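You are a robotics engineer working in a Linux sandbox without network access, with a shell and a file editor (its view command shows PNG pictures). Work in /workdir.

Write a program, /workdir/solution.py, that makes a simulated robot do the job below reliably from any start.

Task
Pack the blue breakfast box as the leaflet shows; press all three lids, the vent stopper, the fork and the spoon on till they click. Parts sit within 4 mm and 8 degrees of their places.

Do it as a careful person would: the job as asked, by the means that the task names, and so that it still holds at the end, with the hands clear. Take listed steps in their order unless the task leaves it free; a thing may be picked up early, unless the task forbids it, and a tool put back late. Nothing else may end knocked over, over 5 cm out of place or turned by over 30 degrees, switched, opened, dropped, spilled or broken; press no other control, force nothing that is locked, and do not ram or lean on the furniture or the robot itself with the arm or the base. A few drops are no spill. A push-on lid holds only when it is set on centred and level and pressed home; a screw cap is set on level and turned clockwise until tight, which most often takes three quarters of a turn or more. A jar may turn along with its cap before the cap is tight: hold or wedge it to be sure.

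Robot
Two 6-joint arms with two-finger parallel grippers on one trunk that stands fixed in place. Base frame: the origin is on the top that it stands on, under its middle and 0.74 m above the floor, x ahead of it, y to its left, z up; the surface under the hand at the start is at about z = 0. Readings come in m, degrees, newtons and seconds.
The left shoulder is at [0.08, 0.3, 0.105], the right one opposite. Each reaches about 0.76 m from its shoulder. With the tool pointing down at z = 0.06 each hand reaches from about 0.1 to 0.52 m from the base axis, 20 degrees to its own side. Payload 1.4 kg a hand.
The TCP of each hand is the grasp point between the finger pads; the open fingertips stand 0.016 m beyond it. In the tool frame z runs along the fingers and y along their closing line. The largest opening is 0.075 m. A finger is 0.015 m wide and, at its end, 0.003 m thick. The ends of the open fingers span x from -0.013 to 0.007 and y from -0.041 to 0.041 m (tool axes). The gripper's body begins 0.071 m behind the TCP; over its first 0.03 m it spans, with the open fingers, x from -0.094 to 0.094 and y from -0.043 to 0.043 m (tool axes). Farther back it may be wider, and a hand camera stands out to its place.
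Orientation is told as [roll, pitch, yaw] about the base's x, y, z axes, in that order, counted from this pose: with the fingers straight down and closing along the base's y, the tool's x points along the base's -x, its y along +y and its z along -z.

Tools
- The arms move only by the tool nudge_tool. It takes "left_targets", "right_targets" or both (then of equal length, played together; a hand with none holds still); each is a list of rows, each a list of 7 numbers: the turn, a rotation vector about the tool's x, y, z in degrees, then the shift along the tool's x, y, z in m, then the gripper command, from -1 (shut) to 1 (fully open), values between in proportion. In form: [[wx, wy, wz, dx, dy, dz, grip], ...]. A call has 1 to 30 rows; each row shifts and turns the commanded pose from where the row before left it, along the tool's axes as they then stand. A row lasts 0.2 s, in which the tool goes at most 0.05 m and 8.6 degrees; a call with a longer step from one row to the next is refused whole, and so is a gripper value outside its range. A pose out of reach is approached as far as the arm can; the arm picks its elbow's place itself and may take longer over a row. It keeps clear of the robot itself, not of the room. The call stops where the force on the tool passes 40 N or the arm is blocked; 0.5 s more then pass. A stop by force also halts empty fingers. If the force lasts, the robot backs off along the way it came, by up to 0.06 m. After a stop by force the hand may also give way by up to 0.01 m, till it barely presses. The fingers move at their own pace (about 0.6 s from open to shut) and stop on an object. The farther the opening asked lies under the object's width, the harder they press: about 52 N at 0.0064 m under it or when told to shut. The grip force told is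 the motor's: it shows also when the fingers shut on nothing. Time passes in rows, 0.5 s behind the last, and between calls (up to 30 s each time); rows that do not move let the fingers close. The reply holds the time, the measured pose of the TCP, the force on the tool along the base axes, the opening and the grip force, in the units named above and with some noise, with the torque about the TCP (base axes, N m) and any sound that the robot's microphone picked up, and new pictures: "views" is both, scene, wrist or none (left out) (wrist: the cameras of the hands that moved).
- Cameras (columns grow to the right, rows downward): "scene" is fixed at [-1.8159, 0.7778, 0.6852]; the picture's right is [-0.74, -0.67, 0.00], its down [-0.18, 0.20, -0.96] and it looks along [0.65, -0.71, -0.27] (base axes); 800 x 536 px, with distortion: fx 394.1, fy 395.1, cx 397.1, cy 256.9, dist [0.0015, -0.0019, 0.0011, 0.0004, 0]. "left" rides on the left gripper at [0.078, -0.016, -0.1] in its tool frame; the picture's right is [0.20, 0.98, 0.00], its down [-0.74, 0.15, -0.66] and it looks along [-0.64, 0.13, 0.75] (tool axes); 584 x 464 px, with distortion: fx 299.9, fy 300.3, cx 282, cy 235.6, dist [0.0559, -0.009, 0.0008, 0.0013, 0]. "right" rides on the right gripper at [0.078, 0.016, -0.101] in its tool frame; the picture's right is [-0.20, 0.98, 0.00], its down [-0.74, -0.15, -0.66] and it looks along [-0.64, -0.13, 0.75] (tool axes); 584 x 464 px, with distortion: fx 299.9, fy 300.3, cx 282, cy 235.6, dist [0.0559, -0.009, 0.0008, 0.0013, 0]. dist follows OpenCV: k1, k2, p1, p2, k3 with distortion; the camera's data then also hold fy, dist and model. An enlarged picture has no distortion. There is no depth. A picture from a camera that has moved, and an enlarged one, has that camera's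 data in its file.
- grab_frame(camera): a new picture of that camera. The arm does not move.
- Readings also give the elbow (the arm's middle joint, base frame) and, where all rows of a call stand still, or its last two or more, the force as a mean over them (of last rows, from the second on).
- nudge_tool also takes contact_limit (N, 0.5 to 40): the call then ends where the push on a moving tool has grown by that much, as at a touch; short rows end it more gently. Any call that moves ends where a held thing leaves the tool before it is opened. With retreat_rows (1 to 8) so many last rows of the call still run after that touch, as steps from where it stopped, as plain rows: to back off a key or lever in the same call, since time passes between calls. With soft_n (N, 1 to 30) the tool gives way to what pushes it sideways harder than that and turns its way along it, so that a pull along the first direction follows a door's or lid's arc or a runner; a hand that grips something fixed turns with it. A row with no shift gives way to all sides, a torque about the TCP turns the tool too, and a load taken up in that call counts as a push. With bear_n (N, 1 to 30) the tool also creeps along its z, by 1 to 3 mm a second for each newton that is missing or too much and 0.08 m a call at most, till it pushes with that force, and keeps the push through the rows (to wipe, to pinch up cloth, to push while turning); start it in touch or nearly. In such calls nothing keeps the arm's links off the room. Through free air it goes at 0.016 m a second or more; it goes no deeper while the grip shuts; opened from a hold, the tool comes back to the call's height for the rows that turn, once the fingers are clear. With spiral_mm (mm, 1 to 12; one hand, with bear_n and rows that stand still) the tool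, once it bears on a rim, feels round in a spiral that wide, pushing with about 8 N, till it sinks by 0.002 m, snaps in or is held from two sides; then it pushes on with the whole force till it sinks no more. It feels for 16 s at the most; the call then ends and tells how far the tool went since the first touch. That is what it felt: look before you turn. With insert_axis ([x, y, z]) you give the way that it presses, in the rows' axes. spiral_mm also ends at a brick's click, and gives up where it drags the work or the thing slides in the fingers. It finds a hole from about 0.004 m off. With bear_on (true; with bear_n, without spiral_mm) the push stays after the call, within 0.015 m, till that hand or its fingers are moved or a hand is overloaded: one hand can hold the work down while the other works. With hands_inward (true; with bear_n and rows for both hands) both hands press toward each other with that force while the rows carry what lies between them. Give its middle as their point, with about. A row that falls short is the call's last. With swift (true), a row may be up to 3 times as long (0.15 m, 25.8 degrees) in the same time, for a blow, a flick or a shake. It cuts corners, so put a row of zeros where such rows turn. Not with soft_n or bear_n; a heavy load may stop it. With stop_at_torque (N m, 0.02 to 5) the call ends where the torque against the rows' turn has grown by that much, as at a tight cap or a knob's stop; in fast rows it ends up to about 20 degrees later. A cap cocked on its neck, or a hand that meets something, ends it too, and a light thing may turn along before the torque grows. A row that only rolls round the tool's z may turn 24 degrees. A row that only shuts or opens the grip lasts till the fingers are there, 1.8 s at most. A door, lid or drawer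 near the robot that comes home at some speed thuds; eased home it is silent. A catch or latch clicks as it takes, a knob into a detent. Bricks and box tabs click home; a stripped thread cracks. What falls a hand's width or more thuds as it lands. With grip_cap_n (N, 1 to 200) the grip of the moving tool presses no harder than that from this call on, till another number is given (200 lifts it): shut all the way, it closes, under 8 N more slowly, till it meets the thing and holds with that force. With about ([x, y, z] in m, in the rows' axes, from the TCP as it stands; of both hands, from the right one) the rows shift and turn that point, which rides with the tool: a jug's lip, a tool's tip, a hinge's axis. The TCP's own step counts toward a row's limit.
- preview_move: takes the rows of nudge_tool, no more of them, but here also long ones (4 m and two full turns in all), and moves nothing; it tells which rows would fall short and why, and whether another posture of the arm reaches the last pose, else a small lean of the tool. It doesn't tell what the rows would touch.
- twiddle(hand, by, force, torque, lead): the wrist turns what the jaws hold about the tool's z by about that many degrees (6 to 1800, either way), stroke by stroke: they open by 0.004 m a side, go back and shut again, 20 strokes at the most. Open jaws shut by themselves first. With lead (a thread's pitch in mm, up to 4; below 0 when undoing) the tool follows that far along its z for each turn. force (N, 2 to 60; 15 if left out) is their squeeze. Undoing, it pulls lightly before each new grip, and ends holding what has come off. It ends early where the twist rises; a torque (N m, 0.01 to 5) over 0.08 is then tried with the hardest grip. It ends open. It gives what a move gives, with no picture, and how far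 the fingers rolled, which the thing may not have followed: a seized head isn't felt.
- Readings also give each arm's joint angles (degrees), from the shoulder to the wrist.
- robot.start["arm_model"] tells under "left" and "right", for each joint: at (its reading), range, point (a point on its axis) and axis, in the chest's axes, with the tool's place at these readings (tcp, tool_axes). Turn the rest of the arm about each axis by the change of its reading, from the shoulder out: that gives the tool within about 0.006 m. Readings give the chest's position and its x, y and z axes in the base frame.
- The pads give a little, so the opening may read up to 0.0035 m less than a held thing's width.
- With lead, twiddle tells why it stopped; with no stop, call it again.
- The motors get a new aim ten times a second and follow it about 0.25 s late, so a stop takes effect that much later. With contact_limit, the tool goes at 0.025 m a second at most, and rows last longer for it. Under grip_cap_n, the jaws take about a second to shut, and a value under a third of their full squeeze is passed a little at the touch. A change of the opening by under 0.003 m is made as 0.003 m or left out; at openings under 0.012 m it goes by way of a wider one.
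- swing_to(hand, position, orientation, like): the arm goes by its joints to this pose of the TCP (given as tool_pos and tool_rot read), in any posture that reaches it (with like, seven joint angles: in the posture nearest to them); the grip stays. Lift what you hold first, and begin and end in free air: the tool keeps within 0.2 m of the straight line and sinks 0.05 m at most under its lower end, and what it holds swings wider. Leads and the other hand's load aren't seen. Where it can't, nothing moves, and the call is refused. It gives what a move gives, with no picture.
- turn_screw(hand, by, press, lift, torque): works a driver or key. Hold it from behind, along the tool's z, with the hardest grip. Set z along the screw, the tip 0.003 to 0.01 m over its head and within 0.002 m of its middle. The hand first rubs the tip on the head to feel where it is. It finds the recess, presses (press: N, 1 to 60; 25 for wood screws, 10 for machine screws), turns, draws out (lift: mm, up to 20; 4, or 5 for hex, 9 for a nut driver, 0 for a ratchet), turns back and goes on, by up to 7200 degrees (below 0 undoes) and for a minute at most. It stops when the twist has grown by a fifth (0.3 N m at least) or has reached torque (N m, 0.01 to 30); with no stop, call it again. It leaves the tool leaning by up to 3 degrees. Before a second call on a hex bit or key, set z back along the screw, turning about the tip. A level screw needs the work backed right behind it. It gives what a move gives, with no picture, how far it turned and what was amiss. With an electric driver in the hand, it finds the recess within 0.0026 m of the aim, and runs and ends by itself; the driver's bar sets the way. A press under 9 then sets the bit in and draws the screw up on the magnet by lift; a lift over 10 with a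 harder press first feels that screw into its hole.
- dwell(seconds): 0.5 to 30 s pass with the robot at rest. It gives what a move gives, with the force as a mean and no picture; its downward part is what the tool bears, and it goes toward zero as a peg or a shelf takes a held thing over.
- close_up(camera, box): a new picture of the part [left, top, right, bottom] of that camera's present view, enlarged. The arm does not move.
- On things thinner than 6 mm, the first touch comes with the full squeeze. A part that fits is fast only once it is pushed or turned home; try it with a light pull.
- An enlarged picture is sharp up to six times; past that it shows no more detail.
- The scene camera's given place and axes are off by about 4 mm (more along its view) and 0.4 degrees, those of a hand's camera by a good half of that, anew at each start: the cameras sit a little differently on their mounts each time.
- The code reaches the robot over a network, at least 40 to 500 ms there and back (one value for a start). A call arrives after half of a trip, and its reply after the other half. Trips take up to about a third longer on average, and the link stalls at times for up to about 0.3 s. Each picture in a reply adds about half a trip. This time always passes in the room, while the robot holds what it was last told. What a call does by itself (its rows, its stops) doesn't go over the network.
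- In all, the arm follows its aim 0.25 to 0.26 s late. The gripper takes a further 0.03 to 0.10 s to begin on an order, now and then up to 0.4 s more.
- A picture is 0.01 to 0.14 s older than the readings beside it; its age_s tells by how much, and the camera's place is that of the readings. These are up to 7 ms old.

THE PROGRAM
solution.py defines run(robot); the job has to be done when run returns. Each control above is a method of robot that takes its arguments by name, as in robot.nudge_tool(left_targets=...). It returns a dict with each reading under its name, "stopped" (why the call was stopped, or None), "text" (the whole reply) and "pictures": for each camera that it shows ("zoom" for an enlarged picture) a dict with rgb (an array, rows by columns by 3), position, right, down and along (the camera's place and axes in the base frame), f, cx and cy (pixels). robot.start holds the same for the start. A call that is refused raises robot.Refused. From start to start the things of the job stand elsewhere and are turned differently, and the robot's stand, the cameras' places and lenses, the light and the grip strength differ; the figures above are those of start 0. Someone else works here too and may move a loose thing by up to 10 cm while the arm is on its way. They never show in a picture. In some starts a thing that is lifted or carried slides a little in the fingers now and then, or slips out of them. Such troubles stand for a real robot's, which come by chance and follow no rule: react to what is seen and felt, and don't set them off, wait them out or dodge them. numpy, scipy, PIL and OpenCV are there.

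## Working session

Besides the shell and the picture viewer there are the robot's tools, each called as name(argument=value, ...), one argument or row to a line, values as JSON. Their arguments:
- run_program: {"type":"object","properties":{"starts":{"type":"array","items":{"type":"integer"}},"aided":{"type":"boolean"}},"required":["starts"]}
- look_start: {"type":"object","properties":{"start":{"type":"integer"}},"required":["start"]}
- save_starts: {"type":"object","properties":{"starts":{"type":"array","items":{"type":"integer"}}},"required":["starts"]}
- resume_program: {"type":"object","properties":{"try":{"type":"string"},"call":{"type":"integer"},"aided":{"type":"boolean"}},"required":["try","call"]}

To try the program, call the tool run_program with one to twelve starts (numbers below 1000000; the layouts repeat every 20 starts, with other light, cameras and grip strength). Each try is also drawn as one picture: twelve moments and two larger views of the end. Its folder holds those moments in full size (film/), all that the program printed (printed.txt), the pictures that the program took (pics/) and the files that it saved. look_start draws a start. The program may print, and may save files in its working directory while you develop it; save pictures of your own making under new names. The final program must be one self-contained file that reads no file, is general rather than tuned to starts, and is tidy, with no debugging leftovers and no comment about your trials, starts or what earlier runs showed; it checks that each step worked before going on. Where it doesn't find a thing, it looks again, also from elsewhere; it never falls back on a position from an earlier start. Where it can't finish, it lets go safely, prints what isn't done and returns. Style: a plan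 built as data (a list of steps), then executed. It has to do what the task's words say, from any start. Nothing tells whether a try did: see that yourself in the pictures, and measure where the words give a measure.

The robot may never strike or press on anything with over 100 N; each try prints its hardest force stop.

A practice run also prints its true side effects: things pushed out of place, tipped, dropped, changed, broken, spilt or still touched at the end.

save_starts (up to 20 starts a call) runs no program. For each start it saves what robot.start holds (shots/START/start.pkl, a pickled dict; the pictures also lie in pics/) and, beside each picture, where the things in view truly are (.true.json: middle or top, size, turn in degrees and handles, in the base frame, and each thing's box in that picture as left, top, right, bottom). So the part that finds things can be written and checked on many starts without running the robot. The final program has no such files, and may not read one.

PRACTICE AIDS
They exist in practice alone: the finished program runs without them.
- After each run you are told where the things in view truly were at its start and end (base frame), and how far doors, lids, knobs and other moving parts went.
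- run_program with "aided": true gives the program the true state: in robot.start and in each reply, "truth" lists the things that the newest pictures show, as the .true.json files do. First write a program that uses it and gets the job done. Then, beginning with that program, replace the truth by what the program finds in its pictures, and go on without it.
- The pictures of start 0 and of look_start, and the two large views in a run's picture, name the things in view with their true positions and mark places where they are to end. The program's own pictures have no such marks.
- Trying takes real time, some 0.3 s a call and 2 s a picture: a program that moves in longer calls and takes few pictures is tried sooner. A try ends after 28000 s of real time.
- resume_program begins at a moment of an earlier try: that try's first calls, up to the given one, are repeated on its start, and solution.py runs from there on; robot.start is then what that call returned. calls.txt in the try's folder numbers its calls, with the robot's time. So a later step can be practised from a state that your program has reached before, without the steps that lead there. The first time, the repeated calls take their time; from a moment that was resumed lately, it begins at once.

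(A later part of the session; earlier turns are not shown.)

```bash
cd /workdir; cat src/h_arm.py src/i_holds.py
```

```text
# -------------------------------------------------------------------- moving

OPEN = 0.075
FINGER_SKIN = FINGERS[0].skin(3 * MM)
BODY_SKIN = np.vstack([PALM.skin(15 * MM), BRACKET.skin(15 * MM)])
LINK_SKIN = LINK.skin(30 * MM)
CARRY = np.radians([-18, 100, 84])
MIRROR = {'left': np.ones(6), 'right': np.array([-1, 1, 1, 1, -1, -1])}


def gaps(points, shapes, limit, table=True):
    """For each set of points, its least distance from the table and the shapes, up to a limit."""
    least = np.minimum(points[..., 2] + (not table), limit)
    low, high = points.min((0, 1)) - limit, points.max((0, 1)) + limit
    for shape, T in shapes:
        corners = apply(T, shape.corners)
        if (corners.min(0) < high).all() and (corners.max(0) > low).all():
            local = apply(inverse(T), points)
            near = ((local > shape.low - limit) & (local < shape.high + limit)).all(-1)
            least[near] = np.minimum(least[near], shape.distance(local[near]))
    return least.min(1)


class Arm:
    """One arm. Poses are true poses of the tool, as the calibrated model gives them."""

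    def __init__(self, robot, hand):
        self.robot, self.hand = robot, hand
        self.model = Model(robot.start, hand)
        self.reply = robot.start
        self.aim, self.opening = read_pose(robot.start, hand), OPEN
        self.held, self.in_hand, self.gripped, self.snapped = None, None, 0.0, False
        picture = robot.start['pictures'][hand]
        self.size, self.f = np.array(picture['rgb'].shape[1::-1]), picture['f']

    def reading(self, name):
        return self.reply[f'{self.hand}_{name}']

    @property
    def q(self):
        return self.model.chain.solve(read_pose(self.reply, self.hand))

    @property
    def tool(self):
        return self.model.tool(self.q)

    @cached_property
    def stances(self):
        """Many postures with the hand over the table, and the camera's pose in each."""
        low, high = np.radians([(-100, -60, 45, 120, -70, -110), (70, 50, 150, 200, 70, 110)])
        q = np.random.default_rng(0).uniform(low, high, (300000, 6)) * MIRROR[self.hand]
        q[:, 3] -= q[:, 1] + q[:, 2]
        wrists = self.model.chain.frames(q)[3][:, :3, 3] - self.model.chain.base
        q = q[(self.margin(q) > 4 * DEG) & (wrists[:, 0] * np.cos(q[:, 0]) + wrists[:, 1] * np.sin(q[:, 0]) > 0.08)]
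        tools = self.model.tool(q)
        high = tools[:, 2, 3] > 0.09
        return q[high], tools[high] @ self.model.mount

    def links(self, q):
        """The poses of the pieces that make up the arm from the shoulder to the wrist."""
        shoulder, elbow, end = (self.model.foot @ T for T in self.model.chain.frames(q)[:3])
        return [shoulder @ shift(z=0.15), elbow, elbow @ shift(z=0.14), end @ shift(z=-0.02)]

    def shapes(self, q=None):
        """The shapes of the arm and its load, now or in the posture q."""
        q = self.q if q is None else q
        tool = self.model.tool(q)
        load = [(self.held.kind.shape, tool @ self.in_hand)] if self.held else []
        return hand_shapes(tool, self.reading('width')) + [(BRACKET, tool)] + [(LINK, T) for T in self.links(q)] + load

    def skin(self, q, opening, load=()):
        """Points on the arm, and on its load, for each posture."""
        tool, finger = self.model.tool(q), FINGER_SKIN + np.multiply.outer(opening, [[0, 0.5, 0]])
        hand = [apply(tool, points) for points in (finger, finger * [1, -1, 1], BODY_SKIN, *load)]
        return np.concatenate(hand + [apply(T, LINK_SKIN) for T in self.links(q)], axis=1)

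    def margin(self, q):
        """How far the joints are from their limits, and the elbow from straight."""
        low, high = self.model.chain.limits.T
        straight = q[..., 2] - self.model.chain.crank - 20 * DEG
        return np.nan_to_num(np.minimum(np.minimum(q - low, high - q).min(-1), straight), nan=-1)

    def grips(self, kind, width):
        """Whether the fingers press on something about as wide as this."""
        narrower = width - self.reading('width')
        return self.reading('gripper_force') > 0.8 and -4 * MM < narrower < min((kind.give + 4) * MM, 0.7 * width)

    def send(self, path, touching=False, **options):
        """Leads the tool through read poses; gives why it was stopped, if it was.

        In free air the steps count from where the tool is, which makes up for its sag;
        in touch they count from where it was last aimed.
        """
        rows, last = [], self.aim if touching else read_pose(self.reply, self.hand)
        for T in path:
            whole = twist(inverse(last) @ T)
            count = int(max(norm(whole[:3]) / (8 * DEG), norm(whole[3:]) / 0.045)) + 1
            for i in range(count):
                step = twist(inverse(untwist(whole * i / count)) @ untwist(whole * (i + 1) / count))
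                rows.append([*np.degrees(step[:3]).tolist(), *step[3:].tolist(), 2 * min(self.opening / OPEN, 1) - 1])
            last = T
        for i in range(0, len(rows), 30):
            self.reply = self.robot.nudge_tool(**{self.hand + '_targets': rows[i:i + 30]}, **options)
            self.snapped |= any(word in str(self.reply.get('heard')) for word in ('snap', 'click'))
            self.aim = read_pose(self.reply, self.hand) if self.reply['stopped'] else last
            if self.held:
                self.held.pose = self.tool @ self.in_hand
                if 'left the tool' in str(self.reply['stopped']) or not self.grips(self.held.kind, self.gripped):
                    self.held.lost, self.held = True, None
                    raise Setback('the hand is empty')
            if self.reply['stopped']:
                return self.reply['stopped']

    def follow(self, joints, **options):
        if (self.margin(joints) < -15 * DEG).any():
            raise Setback('a pose is out of reach')
        return self.send(self.model.chain.forward(joints), **options)

    def grip(self, opening, **options):
        self.opening = opening
        return self.send([self.aim], touching=True, **options)

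    def height_over(self, T):
        return self.tool[2, 3] - T[2, 3]

    def plumb(self, T, step=5 * MM, **options):
        """Moves the tool onto the vertical through T, and then along it to T."""
        height = self.height_over(T)
        heights = np.linspace(height, 0, int(abs(height) / step) + 2)[1:]
        return self.follow(self.model.joints(np.array([shift(z=z) @ T for z in heights])), **options)

    def above(self, T, height):
        """The pose T lifted by this height, or as far as the joints let it."""
        poses = np.array([shift(z=z) @ T for z in np.arange(height, -5 * MM, -5 * MM).clip(0)])
        return poses[np.argmax(np.r_[self.margin(self.model.joints(poses[:-1])) > 0, True])]

    def rise(self, height):
        self.plumb(self.above(self.tool, max(height, 1 * MM)), 12 * MM)

    def lower(self, T, *pauses):
        """Lowers the tool gently onto T, setting it in line at each pause; gives how far above T it ends.

        Friction can stop the arm too, so a stop counts only if a short push gets no further.
        """
        for pause in [p for p in pauses if p < self.height_over(T) - 1 * MM] + [0]:
            goal = shift(z=pause) @ T
            while self.plumb(goal, contact_limit=15) and self.height_over(goal) > 2 * MM:
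                before = self.height_over(goal)
                self.plumb(shift(z=max(before - 6 * MM, 0)) @ goal)
                if before - self.height_over(goal) < 2.5 * MM or self.height_over(goal) < 2 * MM:
                    break
            if self.height_over(goal) > 3 * MM:
                self.ease()
                break
        return self.height_over(T)

    def press(self):
        """Pushes the load straight down, harder and harder, until it snaps in."""
        q, chain, aim = self.q, self.model.chain, self.aim
        wind_up = chain.wind_up(q, self.in_hand[:3, 3])
        for force in range(10, 71, 5):
            if self.snapped or self.send([chain.forward(q + force * wind_up)] * 2, touching=True):
                break
            note('press', force, twist(inverse(chain.forward(q)) @ chain.forward(self.q)))
            if self.reading('ft_force')[2] > 36:
                break
        self.ease()

    def ease(self):
        """Takes the push off."""
        self.send([read_pose(self.reply, self.hand)] * 2, touching=True)

    def roomiest(self, T, width, shapes):
        """The opening at which the fingers, with the tool at T, are farthest from both a part and the shapes."""
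        plays = np.arange(1.5, 7, 0.5) * MM
        fingers = np.array([FINGER_SKIN + [0, width / 2 + play, 0] for play in plays])
        room = gaps(apply(T, np.concatenate([fingers, fingers * [1, -1, 1]], axis=1)), shapes, 8 * MM, table=False)
        return max(width + 2 * plays[np.minimum(room, plays).argmax()], 12.5 * MM)

    def lifted(self, q, share):
        """The posture q with the hand drawn up and in."""
        return np.r_[q[0], q[1:4] + share * (CARRY - q[1:4]), q[4:]]

    def route(self, goal, shapes):
        """A way through joint space that keeps clear of the shapes, lifted as far as that takes."""
        load = [apply(self.in_hand, self.held.kind.shape.skin(10 * MM))] if self.held else []
        start, pace, routes = self.q, 0.05 if self.held else 0.09, []
        for lift in (0, 0.1, 0.2, 0.35, 0.6, 1):
            corners = [start, self.lifted(start, lift), self.lifted(goal, lift), goal]
            path = np.vstack([np.linspace(a, b, int(np.abs(b - a).max() / pace) + 2)[1:]
                              for a, b in zip(corners, corners[1:]) if (a != b).any()])
            room = gaps(self.skin(np.vstack([start, path]), max(self.opening, self.reading('width')), load), shapes, 30 * MM)
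            steps = np.arange(len(room))
            wanted = np.minimum(np.minimum(room[0] + 4 * MM * steps, room[-1] + 4 * MM * steps[::-1]), 28 * MM)
            routes.append(((room - wanted).min() + 3 * MM, path))
            if routes[-1][0] > 0:
                return path
        return max(routes, key=lambda route: route[0])[1]

    def allows(self, T):
        """Whether the robot, which keeps a wide berth of itself, lets the tool come down on T."""
        joints = self.model.joints(np.array([self.above(T, HOVER), self.above(T, HOVER / 2), shift(z=-4 * MM) @ T]))
        poses = self.model.chain.forward(np.vstack([np.linspace(self.q, self.lifted(joints[0], 0.5), 6), joints]))
        rows = [[*np.degrees(step[:3]).tolist(), *step[3:].tolist(), 1] for step in map(twist, inverse(poses[:-1]) @ poses[1:])]
        try:
            short = re.search(r'short: row ([\d, ]+)', self.robot.preview_move(**{self.hand + '_targets': rows})['text'])
        except self.robot.Refused:
            return True
        note('allows', self.hand, T[:3, 3] * 1000, short and short.string[:150])
        return not short or int(short[1].split(',')[-1]) < len(rows) - 2

    def look(self, points=None):
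        """A picture, enlarged to the points if there are any."""
        low, high = np.zeros(2), self.size
        if points is not None:
            local = apply(inverse(self.tool @ self.model.mount), points)
            pixels = local[:, :2] / local[:, 2:].clip(1e-3) * self.f + self.size / 2
            half = self.size * np.clip((np.ptp(pixels, axis=0) / self.size).max() / 2 + 0.06, 0.15, 0.5)
            middle = np.clip((pixels.min(0) + pixels.max(0)) / 2, half, self.size - half)
            low, high = middle - half, middle + half
        picture = self.robot.close_up(camera=self.hand, box=np.r_[low, high].astype(int).tolist())['pictures']['zoom']
        return View(self.model, self.q, self.reading('width'), picture)


# ---------------------------------------------------------- choosing a hold

PITCHES = np.radians([0, -10, 10, -20, 20, -30, 30, -40, 40, -45, 45, -50, 50])
ROUND = np.arange(24) * 15 * DEG
HOVER, PLAY = 60 * MM, 3 * MM
RELAY = 1.5
OUTLINE = np.vstack([PALM.skin(40 * MM), BRACKET.corners[:8]])


@dataclass
class Carry:
    """How an arm takes a part somewhere: the part's pose before, the tool's pose on the part, and the part's pose after."""
    cost: float
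    arm: Arm
    start: np.ndarray
    hold: np.ndarray
    width: float
    seat: np.ndarray
    relay: bool


@cache
def holds(kind, tipped):
    """The poses of the tool on a part, with the width and the cost of each."""
    found = []
    for rest, grips in list(zip(kind.rests, kind.grips.values()))[:None if tipped else 1]:
        for (rank, (tip, line, width)), flip, pitch, roll in product(enumerate(grips), (0, HALF), PITCHES, np.radians(kind.rolls)):
            low_corner = shift(np.clip(pitch / (20 * DEG), -1, 1) * 4 * MM, 0, -16 * MM)
            tips = shift(*np.array(tip) * MM) @ shift(z=-abs(np.sin(roll)) * width * MM / 2) @ spin(2, line * DEG + flip)
            found.append((inverse(rest) @ tips @ DOWN @ spin(0, roll) @ spin(1, pitch) @ low_corner,
                          width * MM, 0.1 * (rank > 0) + abs(roll) / (4 * DEG)))
    return [np.array(column) for column in zip(*found)]


def alike(kind, T):
    """The poses that are as good as T."""
    return T @ spin(2, np.arange(0, WHOLE - 0.01, kind.period) if kind.period else ROUND)


def berth(arm, tools):
    """How far the palm is from the nearer shoulder, and from the pole."""
    palm = (inverse(arm.model.foot) @ tools)[..., :3, :] @ [-0.023, 0, -0.068, 1]
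    aside = norm(np.abs(palm[..., :2]) - np.abs(arm.model.chain.base[:2]))
    return np.hypot(aside, (palm[..., 2] - 0.075).clip(0)), norm(palm[..., :2])


def reach_cost(arm, tools, rise):
    """The cost of coming down on each tool pose from rise above; inf where the joints can't."""
    cost = np.full(tools.shape[:-2], np.inf)
    steep = (tools[..., 2, 2] < -0.57) & (np.abs(tools[..., 2, 1]) < 0.45)
    tools = tools[steep]
    low, high, hover = (arm.margin(arm.model.joints(shift(z=z) @ tools)) for z in (0, rise, HOVER))
    margin, (shoulder, pole) = np.minimum(low, high), berth(arm, tools)
    awkward = ((np.arccos(np.clip(-tools[:, 2, 2], -1, 1)) / (25 * DEG)) ** 2 + 0.6 * ramp(tools[:, 2, 0], 0, -0.5)
               + 2 * ramp(margin, 12 * DEG, 0) ** 2 + (hover < 3 * DEG)
               + 3 * ramp(shoulder, 0.18, 0.135) ** 2 + 2 * ramp(pole, 0.16, 0.13))
    cost[steep] = np.where((margin > 3 * DEG) & (shoulder > 0.12), awkward, np.inf)
    return cost


def strain(arm, tools, openings, rise, shapes):
    """The cost of reaching each tool pose, and of the little room that the hand has there."""
    flat, openings = tools.reshape(-1, 4, 4), np.broadcast_to(openings, tools.shape[:-2]).ravel()
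    _, first, back = np.unique(flat.reshape(-1, 16).round(4) + 0.0, axis=0, return_index=True, return_inverse=True)
    cost = reach_cost(arm, flat[first], rise)
    able = np.flatnonzero(np.isfinite(cost))
    for some in np.array_split(able, len(able) // 40 + 1) if len(able) else ():
        room = gaps(arm.skin(arm.model.joints(flat[first[some]]), openings[first[some]]), shapes, 8 * MM)
        cost[some] += np.where(room > 0, 3 * ramp(room, 4 * MM, 0) ** 2 + 0.4 * ramp(room, 8 * MM, 4 * MM), np.inf)
    return cost[back].reshape(tools.shape[:-2])


@dataclass
class Site:
    """A place of a part, given by its alike poses, and the cost of each hold there: by arm, pose and hold."""
    ways: np.ndarray
    costs: np.ndarray

    @property
    def least(self):
        return self.costs.min(1)


class Planner:
    """Finds the best next carry of a part: to one of its goals, or else to a spot on the way there.

    A spot serves to change the arm or the hold, or to stand up a part that lies on its side.
    """

    def __init__(self, world, arms, thing, goals, rise):
        self.world, self.arms, self.thing = world, arms, thing
        self.tipped = thing.kind.rest_of(thing.pose) > 0
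        self.holds, self.widths, self.ranks = holds(thing.kind, self.tipped)
        self.holder = next((arm for arm in arms if arm.held), None)
        if self.holder:
            self.holds = np.vstack([self.holds, [inverse(self.holder.in_hand)]])
            self.widths, self.ranks = np.r_[self.widths, self.holder.gripped], np.r_[self.ranks, 0]
        self.start = self.in_hand() if self.holder else self.at_rest()
        self.goal = self.site(goals, (1 - thing.kind.give / 4) * MM, rise, world.shapes(thing))
        upward = (goals[:, None] @ self.holds)[..., 2, :3]
        self.goal.costs += np.where(upward[..., 0] < -0.55, np.inf, 3 * ramp(upward[..., 2], -0.82, -0.7))

    def site(self, ways, play, rise, shapes):
        tools = ways[:, None] @ self.holds
        return Site(ways, np.array([strain(arm, tools, self.widths + 2 * play, rise, shapes) + self.ranks for arm in self.arms]))

    def in_hand(self):
        costs = np.full((len(self.arms), 1, len(self.holds)), np.inf)
        costs[self.arms.index(self.holder), 0, -1] = 0
        return Site(self.thing.pose[None], costs)

    def at_rest(self):
        thing, world = self.thing, self.world
        site = self.site(alike(thing.kind, thing.pose), *((MM, HOVER) if thing.parent else (PLAY, HOVER / 2)), world.shapes())
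        jaws = np.array([(x, y, z) for x in (-5 * MM, 5 * MM) for y in np.linspace(-0.5, 0.5, 25) for z in (0, 15 * MM)])
        jaws = apply(site.ways[:, None] @ self.holds, jaws * np.array([(1, width, 1) for width in self.widths])[:, None])
        caught = gaps(np.concatenate(jaws), world.screens(thing, thing.parent), 1 * MM, table=False) < 0
        site.costs[:, caught.reshape(jaws.shape[:2])] = np.inf
        return site

    def avoid(self, carry):
        """Makes picks like that of a failed carry cost more."""
        apart = inverse(carry.start @ carry.hold) @ self.start.ways[:, None] @ self.holds
        angles = np.arccos(np.clip((np.trace(apart, axis1=2, axis2=3) - 2) / 2, -1, 1))
        self.start.costs[self.arms.index(carry.arm)] += 2.5 * ramp(angles, 90 * DEG, 0) * (norm(apart[..., :3, 3]) < 0.05)

    def spread(self, first, spots):
        """The cost of getting to each spot, by way of others, from a site; both are given by the costs of their holds."""
        held = first
        for _ in range(1 + 2 * self.tipped):
            there = (spots + held).min((1, 2)) + RELAY
            held = np.minimum(first, (spots + there[:, None, None]).min(0))
        return there

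    def spots(self):
        """The most promising sites for setting the part down."""
        thing, kind, relief = self.thing, self.thing.kind, self.world.relief(self.thing)
        poses, rough = [], []
        for rest in range(len(kind.rests) if self.tipped and not kind.period else 1):
            free = self.world.spots(thing, kind.rests[rest])
            free = free[np.argsort(norm(free[:, :2, 3] - self.goal.ways[0, :2, 3]))[:600 + 1200 * self.tipped]]
            poses.append(free[np.random.default_rng(0).permutation(len(free))[:150]])
            tools = np.array([alike(kind, T)[::1 if kind.period else 2] for T in poses[-1]])[:, :, None] @ self.holds
            tools[tools[..., 2, 2] < 0] *= (headroom(relief, apply(tools[tools[..., 2, 2] < 0], OUTLINE)) > 2 * MM)[:, None, None]
            rough.append(np.stack([reach_cost(arm, tools, HOVER).min(1) + self.ranks for arm in self.arms], axis=1))
        through = sum(self.spread(end.least, np.vstack(rough)) for end in (self.start, self.goal))
        chosen = [some[i] for some, costs in zip(poses, np.split(through, np.cumsum([len(p) for p in poses])))
                  for i in np.argsort(costs)[:6] if np.isfinite(costs[i])]
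        return [self.site(alike(kind, T), PLAY, HOVER, self.world.shapes(thing)) for T in chosen]

    def choose(self, allows, direct=True):
        """The best carry whose two ends the robot allows, if there is one."""
        ends, spots = [self.goal] * direct, None
        while True:
            detour = (self.start.least + self.goal.least).min() - self.start.least.min() - self.goal.least.min()
            if spots is None and not (direct and detour < 2 * RELAY) and not self.thing.parent and self.thing.kind.stable:
                spots = self.spots()
                ends += spots
            if not ends:
                return None
            onward = np.r_[[0] * direct, self.spread(self.goal.least, np.array([s.least for s in spots])) if spots else []]
            totals = np.array([self.start.least + end.least + cost for end, cost in zip(ends, onward)])
            if not np.isfinite(totals.min()):
                return None
            end, arm, hold = np.unravel_index(totals.argmin(), totals.shape)
            poses = []
            for site in (self.start, ends[end]):
                way = site.costs[arm, :, hold].argmin()
                tool = site.ways[way] @ self.holds[hold]
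                if not (site is self.start and self.holder or allows(self.arms[arm], tool)):
                    site.costs[arm][np.abs(site.ways[:, None] @ self.holds - tool).max((2, 3)) < 0.1] = np.inf
                    break
                poses.append(site.ways[way])
            else:
                return Carry(totals.min(), self.arms[arm], poses[0], self.holds[hold], self.widths[hold], poses[1], ends[end] is not self.goal)
```

```bash
cd /workdir; cat src/c_shape.py src/e_view.py
```

```text
# -------------------------------------------------------------------- shapes

def block(x, y, z):
    """The corners of a cuboid; each argument holds its two bounds."""
    return np.array([(a, b, c) for a in x for b in y for c in z], float)


def ring(length, width, radius, z, x=0.0, y=0.0, steps=4):
    """The outline of a rounded rectangle at height z."""
    angle = (np.arange(4)[:, None] + np.linspace(0, 1, steps + 1)).ravel() * np.pi / 2
    corner = np.repeat([[1, 1], [-1, 1], [-1, -1], [1, -1]], steps + 1, axis=0)
    flat = corner * [length / 2 - radius, width / 2 - radius] + radius * np.c_[np.cos(angle), np.sin(angle)]
    return np.c_[flat + [x, y], np.full(len(flat), z)]


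def oval(length, width, z, x=0.0, y=0.0, steps=32):
    angle = np.arange(steps) * 2 * np.pi / steps
    return np.c_[x + length / 2 * np.cos(angle), y + width / 2 * np.sin(angle), np.full(steps, z)]


def lathe(*levels, steps=32):
    """A round solid from its (diameter, height) levels."""
    return np.vstack([oval(d, d, z, steps=steps) for d, z in levels])


def prism(outline, low, high):
    return np.array([(x, y, z) for x, y, *_ in outline for z in (low, high)], float)


def bar(x, y, z, bevel):
    """A cuboid with bevelled edges."""
    inner = np.array([x, y, z]) + [bevel, -bevel]
    return np.vstack([block(*np.where(np.arange(3)[:, None] == axis, [x, y, z], inner)) for axis in range(3)])


class Shape:
    """A union of convex solids, with sample points along the edges that show.

    The edges are those of the outline solids, if these are given apart, and
    those of the loops, which are drawn on the underside or on faces that look up.
    keep picks among the edges by their ends. A smooth shape shows no creases.
    """

    def __init__(self, solids, outline=None, loops=(), spacing=3.0, keep=None, smooth=False):
        self.solids = [s * MM for s in solids]
        self.planes = [np.unique(ConvexHull(s).equations.round(6), axis=0) for s in self.solids]
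        self.corners = np.vstack(self.solids)
        self.low, self.high = self.corners.min(0), self.corners.max(0)
        self.middle, self.radius = (self.low + self.high) / 2, norm(self.high - self.low) / 2
        edges = [(a, b, *[UP if a[2] else -UP] * 2) for loop in loops for a, b in zip(loop, np.roll(loop, 1, axis=0))]
        for solid in solids if outline is None else outline:
            hull = ConvexHull(solid)
            normal = hull.equations[:, :3]
            edges += [(*solid[np.delete(hull.simplices[i], k)], normal[i], normal[j])
                      for (i, k), j in np.ndenumerate(hull.neighbors) if i < j and normal[i] @ normal[j] < 0.9999]
        a, b, first, second = np.moveaxis(np.array([e for e in edges if not keep or keep(e[0], e[1])]), 1, 0)
        count = np.ceil(norm(b - a) / spacing).astype(int)
        edge = np.repeat(np.arange(len(a)), count)
        share = np.concatenate([(np.arange(n) + 0.5) / n for n in count if n])
        self.points = (a[edge] + share[:, None] * (b - a)[edge]) * MM
        self.tangents = unit(b - a)[edge]
        self.faces = np.stack([first[edge], second[edge]])
        self.lengths = norm(b - a)[edge] / count[edge] * MM
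        bend = (first * second).sum(1)[edge]
        self.sharp = (bend < 0.8) & (not smooth) | (bend > 0.9999)
        apart = self.points[self.sharp] - self.points[:, None]
        across = norm(np.cross(apart, self.tangents[:, None]))
        beside = (np.abs(self.tangents @ self.tangents[self.sharp].T) > 0.9) & (across > 0.6 * MM) & (across > 0.45 * norm(apart))
        self.rooms = np.where(beside, across, 1).min(1, initial=1)

    def skin(self, spacing):
        """Points all over the solids' faces, closer together on small solids."""
        points = [self.corners]
        for solid in self.solids:
            step = max(spacing, norm(np.ptp(solid, axis=0)) / 14)
            for a, b, c in solid[ConvexHull(solid).simplices]:
                count = int(max(norm(b - a), norm(c - a), norm(c - b)) / step) + 1
                shares = np.array([(i, j) for i in range(count + 1) for j in range(count + 1 - i)]) / count
                points.append(a + shares @ [b - a, c - a])
        points = np.vstack(points)
        return points[np.unique(np.round(points / spacing), axis=0, return_index=True)[1]]

    def distance(self, points):
        """How far points lie outside; less than the truth near corners."""
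        return np.min([(points @ p[:, :3].T + p[:, 3]).max(-1) for p in self.planes], axis=0)

    def hides(self, eye, points, grow):
        """Whether the shape, grown by a margin, lies between eye and each point."""
        hidden = np.zeros(len(points), bool)
        near = np.flatnonzero(norm(np.cross(unit(points - eye), self.middle - eye)) < self.radius + 2 * abs(grow))
        for p in self.planes if len(near) else ():
            start = p[:, :3] @ eye + p[:, 3] - grow
            gain = start - (points[near] @ p[:, :3].T + p[:, 3] - grow)
            crossing = start / np.where(gain == 0, 1e-12, gain)
            enter = np.where(gain >= 0, crossing, 0).max(1).clip(0)
            hidden[near] |= enter < np.where(gain < 0, crossing, 1).min(1).clip(None, 1)
        return hidden

    def edges(self, eye, blur=0.0):
        """The samples that show from eye, their outward ways, and which bound the whole shape.

        A crease that lies within the angle blur of another edge is left out.
        """
        facing = (self.faces * (eye - self.points)).sum(-1) > 0
        rim = facing[0] != facing[1]
        shown = np.flatnonzero(rim | (facing[0] & self.sharp & (self.rooms > blur * norm(eye - self.points))))
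        shown = shown[~self.hides(eye, self.points[shown], -0.2 * MM)]
        ray = self.points[shown] - eye
        outward = unit(np.cross(ray, self.tangents[shown]))
        outward *= np.where((outward * self.faces[:, shown].sum(0)).sum(1) < 0, -1, 1)[:, None]
        return shown, outward, rim[shown] & ~self.hides(eye, eye + 3 * (ray + 0.8 * MM * outward), 0)


# ------------------------------------------------------------------ pictures

class View:
    """An undistorted picture from a hand camera."""

    def __init__(self, model, q, opening, picture):
        self.model, self.q, self.opening = model, q, opening
        self.rgb = cv2.GaussianBlur(picture['rgb'], (0, 0), 0.6)
        self.f, self.centre = picture['f'], np.array([picture['cx'], picture['cy']])
        self.size = np.array(self.rgb.shape[1::-1])
        self.masks, self.load, self.calibrated = {}, [], False
        self.place(model.tool(self.q) @ model.mount)

    def place(self, camera):
        self.camera, self.eye = camera, camera[:3, 3]
        self.tool = camera @ inverse(self.model.mount)

    def pixels(self, points):
        local = (points - self.eye) @ self.camera[:3, :3]
        return local[..., :2] / np.maximum(local[..., 2:], 1e-3) * self.f + self.centre

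    def rays(self, pixels):
        """The ways to these pixels, in the camera's axes."""
        return np.c_[(pixels - self.centre) / self.f, np.ones(len(pixels))]

    def sample(self, image, points):
        """An image's values at a table of points."""
        return cv2.remap(image, self.pixels(points).astype(np.float32), None, cv2.INTER_LINEAR,
                         borderMode=cv2.BORDER_REPLICATE)

    def shows(self, points, screens, margin=1.5 * MM):
        """Which points are in the picture and clear of the screens, given as (shape, pose)."""
        pixels = self.pixels(points)
        shown = ((pixels > 4) & (pixels < self.size - 5)).all(1)
        for shape, T in screens:
            local = inverse(T)
            shown[shown] = ~shape.hides(apply(local, self.eye)[0], apply(local, points[shown]), margin)
        return shown

    def hand(self):
        return hand_shapes(self.tool, self.opening) + self.load

    def mask(self, colour):
        """How much each pixel looks like the colour, from 0 to 1."""
        if colour not in self.masks:
            self.masks[colour] = (255 * likeness(self.rgb, self.model.wood, colour)).astype(np.uint8)
        return self.masks[colour].astype(np.float32) / 255


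@dataclass
class Guess:
    """A shape's pose, with its doubt about and along the axes of a frame."""
    shape: Shape
    colour: str
    pose: np.ndarray
    doubt: np.ndarray
    frame: np.ndarray = None
    seen: float = 0.0
    match: float = 0.0
    covariance: np.ndarray = None

    @property
    def middle(self):
        return apply(self.pose, self.shape.middle)[0]

    def covers(self, point):
        return self.shape.distance(apply(inverse(self.pose), point))[0] < 10 * MM


def doubt(lean, yaw, side, height):
    """A doubt from its values in degrees and mm."""
    return np.array([lean * DEG, lean * DEG, yaw * DEG, side * MM, side * MM, height * MM])


def trace(view, guess, screens, reach):
    """Looks for the guess's edges within reach.

    Gives the edge points on the shape, the planes through the eye on which they
    were found, the weight and precision of each, and whether its colour is right.
    """
    shape, T = guess.shape, guess.pose
    index, outward, outer = shape.edges(apply(inverse(T), view.eye)[0], 5 / view.f)
    coarse = reach > 3 * MM
    keep = view.shows(apply(T, shape.points[index]), screens) & (outer | (not coarse))
    if keep.sum() < 3:
        return None
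    index, outward, outer = index[keep], outward[keep] @ T[:3, :3].T, outer[keep]
    points, along = apply(T, shape.points[index]), shape.tangents[index] @ T[:3, :3].T
    ray = points - view.eye
    pixel = norm(ray) / view.f
    span = np.maximum(reach, 4.5 * pixel)
    steps = np.linspace(-1, 1, 29)
    lines = points[:, None] + (span[:, None] * steps)[..., None] * outward[:, None]
    colours = sum(view.sample(view.rgb, lines + side * along[:, None]).astype(np.float32)
                  for side in (-0.7 * MM, 0, 0.7 * MM)) / 3
    like = view.sample(view.mask(guess.colour), lines)
    change = gaussian_filter1d(colours, 1.4, axis=1, order=1) / (colours.mean((1, 2), keepdims=True) + 30)
    if guess.colour not in GREYS:
        change[outer] -= 0.8 * change[outer].mean(2, keepdims=True)
    edge = norm(change)
    drop = np.maximum(-gaussian_filter1d(like, 2.0, axis=1, order=1) * 5, 0)
    signal = drop if coarse else edge
    score = signal if coarse else signal * np.where(outer[:, None], 20 + 40 * drop, 20 - 15 * drop)
    peak = (signal >= np.roll(signal, 1, 1)) & (signal > np.roll(signal, -1, 1)) & (np.abs(steps) < 0.9)
    best = (peak * score * np.exp(-1.5 * steps ** 2)).argmax(1).clip(1, len(steps) - 2)
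    before, top, after = (signal[np.arange(len(best)), best + i] for i in (-1, 0, 1))
    offset = steps[best] + (after - before) / np.maximum(2 * top - before - after, 1e-6) / 28
    planes = unit(outward - (offset.clip(-1, 1) * span / (ray * ray).sum(1))[:, None] * ray)
    lengths = shape.lengths[index] * norm(np.cross(along, unit(ray)))
    found = ramp(score[np.arange(len(best)), best], 0.1, 0.5) * peak.any(1)
    precision = np.hypot(0.3 * reach, 0.6 * pixel)
    right = np.where(outer, like[:, 6:12].max(1), np.nan)
    return shape.points[index], planes @ view.camera[:3, :3], lengths, found, precision, right


def fit(views, guesses, screens=(), reach=10 * MM, loose=(), hand=True):
    """Moves the guesses, and the loose views, until the edges lie on those seen.

    Each has seven unknowns: its turn, its shift and how much larger its outline looks than it is.
    """
    frames = [shift(*g.middle) if g.frame is None else g.frame for g in guesses]
    frames += [frames[0]] * len(loose)
    doubts = np.c_[[g.doubt for g in guesses] + [doubt(0.6, 0.6, 6, 4)] * len(loose), [0.25 * MM] * len(frames)].ravel()
    homes = [g.pose for g in guesses] + [v.camera for v in loose]
    errors = np.zeros((len(frames), 7))
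    reaches = [r for r in reach * 0.6 ** np.arange(9) if r > 1.2 * MM] + [1.2 * MM, 1 * MM]
    for reach in reaches:
        traces = []
        for view, (i, guess) in product(views, enumerate(guesses)):
            others = [(g.shape, g.pose) for g in guesses if g is not guess] + (view.hand() if hand else [])
            traces.append((view, i, trace(view, guess, others + list(screens), reach)))
        for _ in range(3):
            normal, pull = np.diag(doubts ** -2), -errors.ravel() / doubts ** 2
            tally = np.zeros((len(guesses), 4))
            for view, i, (local, planes, lengths, found, precision, right) in (t for t in traces if t[2]):
                points, planes, outer = apply(guesses[i].pose, local), planes @ view.camera[:3, :3].T, np.isfinite(right)
                miss = (planes * (points - view.eye)).sum(1) + outer * errors[i, 6]
                slope = np.zeros((len(points), len(frames), 7))
                slope[:, i, 6] = outer
                for k, sign in [(i, 1)] + [(len(guesses) + n, -1) for n, v in enumerate(loose) if v is view]:
                    axes, origin = frames[k][:3, :3], frames[k][:3, 3] + frames[k][:3, :3] @ errors[k, 3:6]
                    slope[:, k, :6] = sign * np.c_[np.cross(points - origin, planes) @ axes, planes @ axes]
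                slope = slope.reshape(len(points), -1)
                weight = found * lengths / (8 * MM) / (precision ** 2 + miss ** 2)
                normal += slope.T @ (weight[:, None] * slope)
                pull -= slope.T @ (weight * miss)
                tally[i] += [lengths.sum(), lengths @ (found * (np.abs(miss) < 2 * precision)), lengths @ outer, np.nansum(lengths * right)]
            for k, step in enumerate(np.linalg.solve(normal, pull).reshape(-1, 7)):
                errors[k] = np.r_[rotvec(turn(step[:3]) @ turn(errors[k, :3])), errors[k, 3:] + step[3:]]
                moved = frames[k] @ untwist(errors[k, :6]) @ inverse(frames[k]) @ homes[k]
                if k < len(guesses):
                    guesses[k].pose = moved
                else:
                    loose[k - len(guesses)].place(moved)
    for i, (guess, (seen, found, outer, right)) in enumerate(zip(guesses, tally)):
        guess.seen, guess.match = seen, found / (seen + 1e-9) * (right + 1e-9) / (outer + 1e-9)
        guess.covariance = np.linalg.inv(normal)[7 * i:7 * i + 6, 7 * i:7 * i + 6]
```

```bash
cd /workdir; cat src/g_world.py; cat dev/resume.txt; cat dev/rp.py dev/ov.py dev/ed.py
```

```text
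# ------------------------------------------------------------- finding things

CELL = 3 * MM
CORNER, CELLS = np.array([-0.09, -0.75]), (270, 500)
FLOORS = np.array([0, 10, 18]) * MM
CLUTTER = 50 * MM


@dataclass(eq=False)
class Thing:
    name: str
    kind: Kind
    colour: str
    pose: np.ndarray = None
    parent: 'Thing' = None
    seat: np.ndarray = None
    lost: bool = False
    doubtful: bool = True

    @property
    def root(self):
        return self.parent.root if self.parent else self

    @property
    def base(self):
        """The large thing that this is, or that it sits in."""
        return self if self.kind.shape.radius > 0.1 else self.parent.base

    @property
    def middle(self):
        return apply(self.pose, self.kind.shape.middle)[0]


def plan_map(views, colour, z, screens=()):
    """How well the views agree that the colour is at height z, for each cell of the table."""
    total, weights = np.zeros((2, *CELLS[::-1]), np.float32)
    rows, columns = np.ogrid[:CELLS[1], :CELLS[0]]
    for view in views:
        to_rays = inverse(view.camera)[:3] @ [[CELL, 0, CORNER[0]], [0, CELL, CORNER[1]], [0, 0, z], [0, 0, 1]]
        to_pixels = np.array([[view.f, 0, view.centre[0]], [0, view.f, view.centre[1]], [0, 0, 1]]) @ to_rays
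        free = np.ones(view.size[::-1], np.float32)
        for shape, T in view.hand() + list(screens):
            for solid in shape.solids:
                cv2.fillConvexPoly(free, cv2.convexHull(view.pixels(apply(T, solid)).astype(np.int32)), 0)
        like, free = (cv2.warpPerspective(image, to_pixels, CELLS, flags=cv2.INTER_LINEAR | cv2.WARP_INVERSE_MAP)
                      for image in (cv2.blur(view.mask(colour), (3, 3)), cv2.erode(free, np.ones((7, 7)))))
        depth = to_rays[2, 0] * columns + to_rays[2, 1] * rows + to_rays[2, 2]
        away = np.hypot(columns * CELL + CORNER[0] - view.eye[0], rows * CELL + CORNER[1] - view.eye[1])
        weight = free * (depth > 0.02) / (1 + (away / 0.3) ** 4)
        total += like * weight
        weights += weight
    return total / (weights + 0.05)


def footprint(shape, T, corner=CORNER, size=CELLS):
    """The cells that a shape covers."""
    image = np.zeros(size[::-1], np.float32)
    for solid in [shape.corners] if shape is BOX else shape.solids:
        outline = np.round((apply(T, solid)[:, :2] - corner) / CELL * 16).astype(np.int32)
        cv2.fillConvexPoly(image, cv2.convexHull(outline), 1, shift=4)
    return image


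def cells(points):
    """The rows and columns of the cells under the points."""
    index = ((points[..., :2] - CORNER) / CELL).astype(int).clip(0, np.array(CELLS) - 1)
    return index[..., 1], index[..., 0]


def headroom(relief, points):
    """For each set of points, its least height over the relief."""
    return (points[..., 2] - relief[cells(points)]).min(-1)


def seeds(votes, shape, rest, period, count):
    """The poses at which the shape's footprint fits the votes best."""
    size = int(shape.radius / CELL) + 7
    yaws = np.linspace(-period / 2, period / 2, int(period * shape.radius / (8 * MM)) + 1, endpoint=False)
    best, best_yaw = np.zeros((2, *votes.shape), np.float32)
    for yaw in yaws:
        inside = footprint(shape, spin(2, yaw) @ rest, -size * CELL, (2 * size + 1,) * 2)
        around = cv2.dilate(inside, np.ones((9, 9))) - cv2.dilate(inside, np.ones((3, 3)))
        score = cv2.filter2D(votes, -1, inside / inside.sum() - 0.7 * around / around.sum(), borderType=cv2.BORDER_CONSTANT)
        best_yaw[score > best] = yaw
        best = np.maximum(best, score)
    found, top = [], best.max()
    while len(found) < count and best.max() > max(0.15, top / 2):
        row, column = np.unravel_index(best.argmax(), best.shape)
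        found.append(shift(*CORNER + CELL * np.array([column, row])) @ spin(2, best_yaw[row, column]) @ rest)
        cv2.circle(best, (int(column), int(row)), max(size // 2, 8), 0, -1)
    return found


def nearest(views, point, count=5):
    """The views that show the point from closest by."""
    shown = [v for v in views if v.shows(point[None], [(PALM, v.tool)])[0] and norm(v.eye - point) < 0.55]
    return sorted(shown, key=lambda v: norm(v.eye - point) / v.f)[:count]


def contrast(views, marks, T, screens):
    """How much the pairs of marks differ in lightness."""
    total = 0
    for view, pairs in product(views, marks):
        points = apply(T, pairs)
        shown = view.shows(points.reshape(-1, 3), view.hand() + screens, -0.5 * MM).reshape(-1, 2).all(1)
        light = np.log(view.sample(view.rgb, points).sum(2, dtype=float) + 30)
        total += abs(shown @ (light[:, 0] - light[:, 1])) * view.f / norm(view.eye - points[0, 0])
    return total


def merit(guess, demand=0.7):
    """A match counts for less where little of the shape was seen."""
    return guess.match * guess.seen / (guess.seen + demand * guess.shape.radius)


class World:
    """The things on the table and where they are thought to be."""

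    def __init__(self, things):
        self.things = {name: Thing(name, KINDS[kind], colour) for name, kind, colour in things}
        self.fixtures = []
        self.table, self.bare, self.clutter = np.zeros((3, *CELLS[::-1]), np.float32)

    def __getitem__(self, name):
        return self.things[name]

    def shapes(self, *without):
        return self.fixtures + [(t.kind.shape, t.pose) for t in self.things.values() if t.pose is not None and t not in without]

    def family(self, thing):
        """The thing and all that is packed together with it."""
        return [other for other in self.things.values() if other.root is thing.root]

    def move(self, thing, T):
        """Gives a thing a new pose and carries its family along."""
        for other in self.family(thing):
            if other is not thing:
                other.pose = T @ inverse(thing.pose) @ other.pose
        thing.pose = T

    def over_box(self, thing):
        return (np.abs(apply(inverse(self['box'].pose), thing.middle)[0]) < [0.11, 0.08, 0.15]).all()

    def tint(self, thing):
        """The colour to look for; the box's light takes the yellow out of toast."""
        return 'warm' if thing.colour == 'toast' and self.over_box(thing) else thing.colour

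    def screens(self, *without):
        return [(shape, T) for shape, T in self.shapes(*without) if shape not in (BOARD, FOOT, HOLDER, RAIL)]

    def boards(self):
        return sum((footprint(*item) for item in self.shapes() if item[0] is BOARD), np.zeros_like(self.table)) > 0

    def survey(self, views):
        """Maps the table and looks for all things that have not been found."""
        self.bare = cv2.morphologyEx((plan_map(views, 'wood', 0) > 0.7).astype(np.uint8), cv2.MORPH_OPEN, np.ones((9, 9)))
        self.table = cv2.fillConvexPoly(np.zeros_like(self.table), cv2.convexHull(cv2.findNonZero(self.bare)), 1)
        self.table = cv2.erode(self.table, np.ones((11, 11)))
        for large, small in ((1, 0.25), (0.25, 0.1), (0.1, 0.04), (0.04, 0)):
            self.search([t for t in self.things.values() if t.pose is None and large > t.kind.shape.radius > small], views)
        for thing in self.things.values():
            thing.lost = thing.pose is None and thing.kind.shape not in (BOARD, LEAFLET)
            self.fixtures += [(shape, thing.pose @ T) for shape, T in thing.kind.stands if not thing.lost]
        unknown = self.table * (1 - self.bare) * (sum(footprint(*item) for item in self.shapes()) == 0)
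        self.clutter = cv2.dilate(cv2.morphologyEx(unknown, cv2.MORPH_OPEN, np.ones((15, 15))), np.ones((9, 9)))

    def search(self, things, views, refuted=()):
        """Looks all over the views, except at the refuted points, for the things; gives those that were found."""
        lost = [other for thing in things for other in self.family(thing)]
        tried = {key: [g for g in self.candidates(thing, views, lost)
                       if merit(g, 4) > 0.2 and all(norm(g.middle - point) > 15 * MM for point in refuted)]
                 for key, thing in {(t.kind, t.colour): t for t in things}.items()}
        found = []
        for colour in sorted({t.colour for t in things}):
            rivals = [t for t in things if t.colour == colour]
            choices = [{t: g for t, g in zip(rivals, guesses) if g} for guesses in product(*(tried[t.kind, colour] + [None] for t in rivals))]
            choices = [c for c in choices if not any(a.covers(b.middle) or b.covers(a.middle) for a, b in combinations(c.values(), 2))]
            for thing, guess in max(choices, key=lambda c: sum(merit(g, 4) for g in c.values())).items():
                self.move(thing, self.way_round(thing, guess.pose, views))
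                found.append(thing)
        for thing in found:
            guess = self.measure(thing, views, thing.pose, 3 * MM, self.family(thing))
            guess = guess if thing.parent else self.settle(thing, views, guess)
            self.move(thing, guess.pose)
            thing.doubtful = bool(thing.kind.grips[UPRIGHT]) and (guess.match < thing.kind.sure or lean_of(thing.pose) > 30 * DEG)
            note('search', thing.name, thing.pose[:3, 3] * 1000, lean_of(thing.pose) / DEG, guess)
        return found

    def way_round(self, thing, T, views):
        """T or T half a turn round, whichever the thing's marks speak for."""
        ways = [T, T @ spin(2, HALF)] if thing.kind.marks else [T]
        if len(self.family(thing)) > 1:
            return max(ways, key=lambda T: T[:3, 0] @ thing.pose[:3, 0])
        near = nearest(views, apply(T, thing.kind.shape.middle)[0], 8)
        return max(ways, key=lambda T: contrast(near, thing.kind.marks, T, []))

    def candidates(self, thing, views, lost):
        kind = thing.kind
        floor = thing.pose[2, 3] if thing.parent else kind.floor * MM
        prints = [(shape, T) for shape, T in self.shapes(*lost) if shape is LEAFLET]
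        votes = plan_map(views, 'ridge' if kind.reach < 5 else thing.colour, floor + kind.level * MM, prints) * self.table
        if kind.stands and not thing.lost:
            votes *= self.boards()
        for other in self.things.values():
            if other not in lost and other.pose is not None and other.kind.shape is not BOARD:
                if other.colour == thing.colour or other.kind.shape is LEAFLET:
                    votes *= 1 - cv2.dilate(footprint(other.kind.shape, other.pose), np.ones((5, 5)))
        return [self.measure(thing, views, shift(z=floor) @ T, kind.reach * MM, lost)
                for T in seeds(votes, kind.shape, np.eye(4), HALF if kind.marks else kind.period, 6)]

    def measure(self, thing, views, T, reach, without):
        """Fits a thing to the views, beginning at the pose T."""
        kind = thing.kind
        guess = Guess(kind.shape, thing.colour, T, doubt(kind.lean, 10, 20, 1 + min(kind.lean * 2, 5)))
        return self.fitted(guess, views, reach, without)

    def fitted(self, guess, views, reach, without):
        """Fits a guess to the nearest views, of which those that were not calibrated may give a little."""
        near = [copy(view) for view in (views if guess.shape.radius > 0.2 else nearest(views, guess.middle))]
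        fit(near, [guess], self.screens(*without), reach, [view for view in near if not view.calibrated])
        return guess

    def orient(self, thing, views):
        """Fits a thing to close views in each way that it may lie; gives the best fit."""
        kind = thing.kind
        starts = [thing.pose] + [shift(*thing.middle) @ spin(2, yaw) @ pose(rest[:3, :3]) @ shift(*-kind.shape.middle)
                                 for rest in kind.rests for yaw in np.arange(0, kind.period_at(rest) or 0.1, 45 * DEG)]
        guesses = [self.measure(thing, views, T, kind.reach * MM, [thing]) for T in starts[:1 if kind.period else None]]
        guesses = [max(same, key=merit) for rest in range(len(kind.rests))
                   if (same := [g for g in guesses if kind.rest_of(g.pose) == rest])]
        guesses = [self.settle(thing, views, self.measure(thing, views, g.pose, 3 * MM, [thing])) for g in guesses]
        note('orient', thing.name, *[w for g in guesses for w in (lean_of(g.pose) / DEG, g)])
        return max(guesses, key=lambda g: g.seen * (g.match - 0.4) * (1.1 if kind.rest_of(g.pose) == 0 else 1))

    def settle(self, thing, views, guess):
        """The guess laid flat on the nearest floor, if that fits the views about as well."""
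        kind, shape = thing.kind, thing.kind.shape
        rest = kind.rests[kind.rest_of(guess.pose)]
        axis = 0 if abs(rest[2, 2]) > 0.5 else 2
        T = spin(2, yaw_of(guess.pose[:, axis:]) - yaw_of(rest[:, axis:])) @ rest
        offset = guess.middle - apply(T, shape.middle)[0]
        likely = FLOORS[int(self.boards()[cells(guess.middle)])]
        offset[2] = FLOORS[np.argmin(np.abs(FLOORS - offset[2]) - 5 * MM * (FLOORS == likely))]
        flat = self.fitted(Guess(shape, thing.colour, shift(*offset) @ T, doubt(0.05, 5, 5, 0.3)), views, 5 * MM, [thing])
        return flat if flat.match > guess.match - 0.04 and shape.radius < 0.2 else guess

    def relief(self, thing):
        """The height of what stands on each cell of the table, but for the thing."""
        known = [footprint(shape, T) * apply(T, shape.corners)[:, 2].max() for shape, T in self.shapes(thing)]
        return np.max(known + [self.clutter * CLUTTER], axis=0)

    def spots(self, thing, rest):
        """Poses in which a thing could be laid on a free, flat piece of the table or a board."""
        shape, size = thing.kind.shape, int(thing.kind.shape.radius / CELL) + 8
        boards = self.boards()
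        free = sum(footprint(*item) for item in self.shapes(thing) if item[0] is not BOARD) == 0
        found = []
        for T in spin(2, np.arange(0, thing.kind.period_at(rest) or 0.1, 30 * DEG)) @ rest:
            room = cv2.dilate(footprint(shape, T, -size * CELL, (2 * size + 1,) * 2), np.ones((9, 9))).astype(np.uint8)
            for floor, flat in zip(FLOORS, (~boards & (self.bare > 0), boards)):
                fits = cv2.erode((flat & free).astype(np.uint8), room)[::8, ::8]
                found += [shift(*CORNER + 8 * CELL * cell, floor) @ T for cell in np.argwhere(fits.T)]
        return np.array(found).reshape(-1, 4, 4)
016_start3 117 1
020_start18 340 1
020_start14 410 1
018_start6 216 2
"""Replays a run from one of its saved states."""
from base import *
import wrap as W_
def replay(run,state,stop,out=sys.stdout):
    run='/workdir/runs/'+run; robot=rec.Replay(run,stop); robot.n=state; robot.npic=sum(1 for c in robot.calls[:state] if isinstance(c[2],dict) and c[2].get('pictures'))
    robot.start=next(c[2] for c in robot.calls[:state][::-1] if c[0]=='nudge_tool')
    W_.hook(S,robot,out,False); packer,i=W_.undump(S,robot,f'{run}/state_{state}.pkl')
    robot.arms=packer.arms
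    return robot,packer,i
def go(packer,i):
    try:
        for step in PLAN[i:]: packer.do(step)
    except (rec.End,DeadEnd) as e: print('end',e)
"""ov.py run state size pic... : overlays (cropped) the result of the last fit that used each picture"""
from rp import *
run,state,size=sys.argv[1],int(sys.argv[2]),int(sys.argv[3]); pics=[int(a) for a in sys.argv[4:]]
robot,packer,i=replay(run,state,None,open('/tmp/ov.log','w'))
fit0=S.fit; last={}; look0=S.Arm.look
def look(a,*x):
    v=look0(a,*x); v.n=robot.npic; return v
S.Arm.look=look
def fit_(views,guesses,screens=(),reach=0.01,loose=(),hand=True):
    fit0(views,guesses,screens,reach,loose,hand); g=guesses[0 if os.environ.get("BIG") else -1]
    for v in views:
        if v.n in pics and not (g.doubt[1]>9*DEG) and (v.n not in last or (g.shape.radius>=last[v.n][0] if os.environ.get("BIG") else g.shape.radius<=last[v.n][0])):
            crop=apply(g.pose@shift(*g.shape.middle),(g.shape.corners-g.shape.middle)*1.5)
            last[v.n]=(g.shape.radius,draw(v,[(x.shape,x.pose) for x in guesses],size,crop,v.hand()+list(screens)),g.match)
    if robot.npic>max(pics)+1: raise rec.End('')
S.fit=fit_
go(packer,i)
print({n:round(x[2],2) for n,x in last.items()}); save(grid([x[1] for x in last.values()],1500//size))
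def edit(p,*pairs):
    p='/workdir/'+p; s=open(p).read()
    for a,b in pairs:
        assert s.count(a)==1,(p,a,s.count(a))
        s=s.replace(a,b)
    open(p,'w').write(s)
def between(p,start,end,new):
    p='/workdir/'+p; s=open(p).read(); assert s.count(start)==1,(start,s.count(start)); a=s.index(start); b=s.index(end,a+1) if end else len(s)
    open(p,'w').write(s[:a]+new+s[b:])
```

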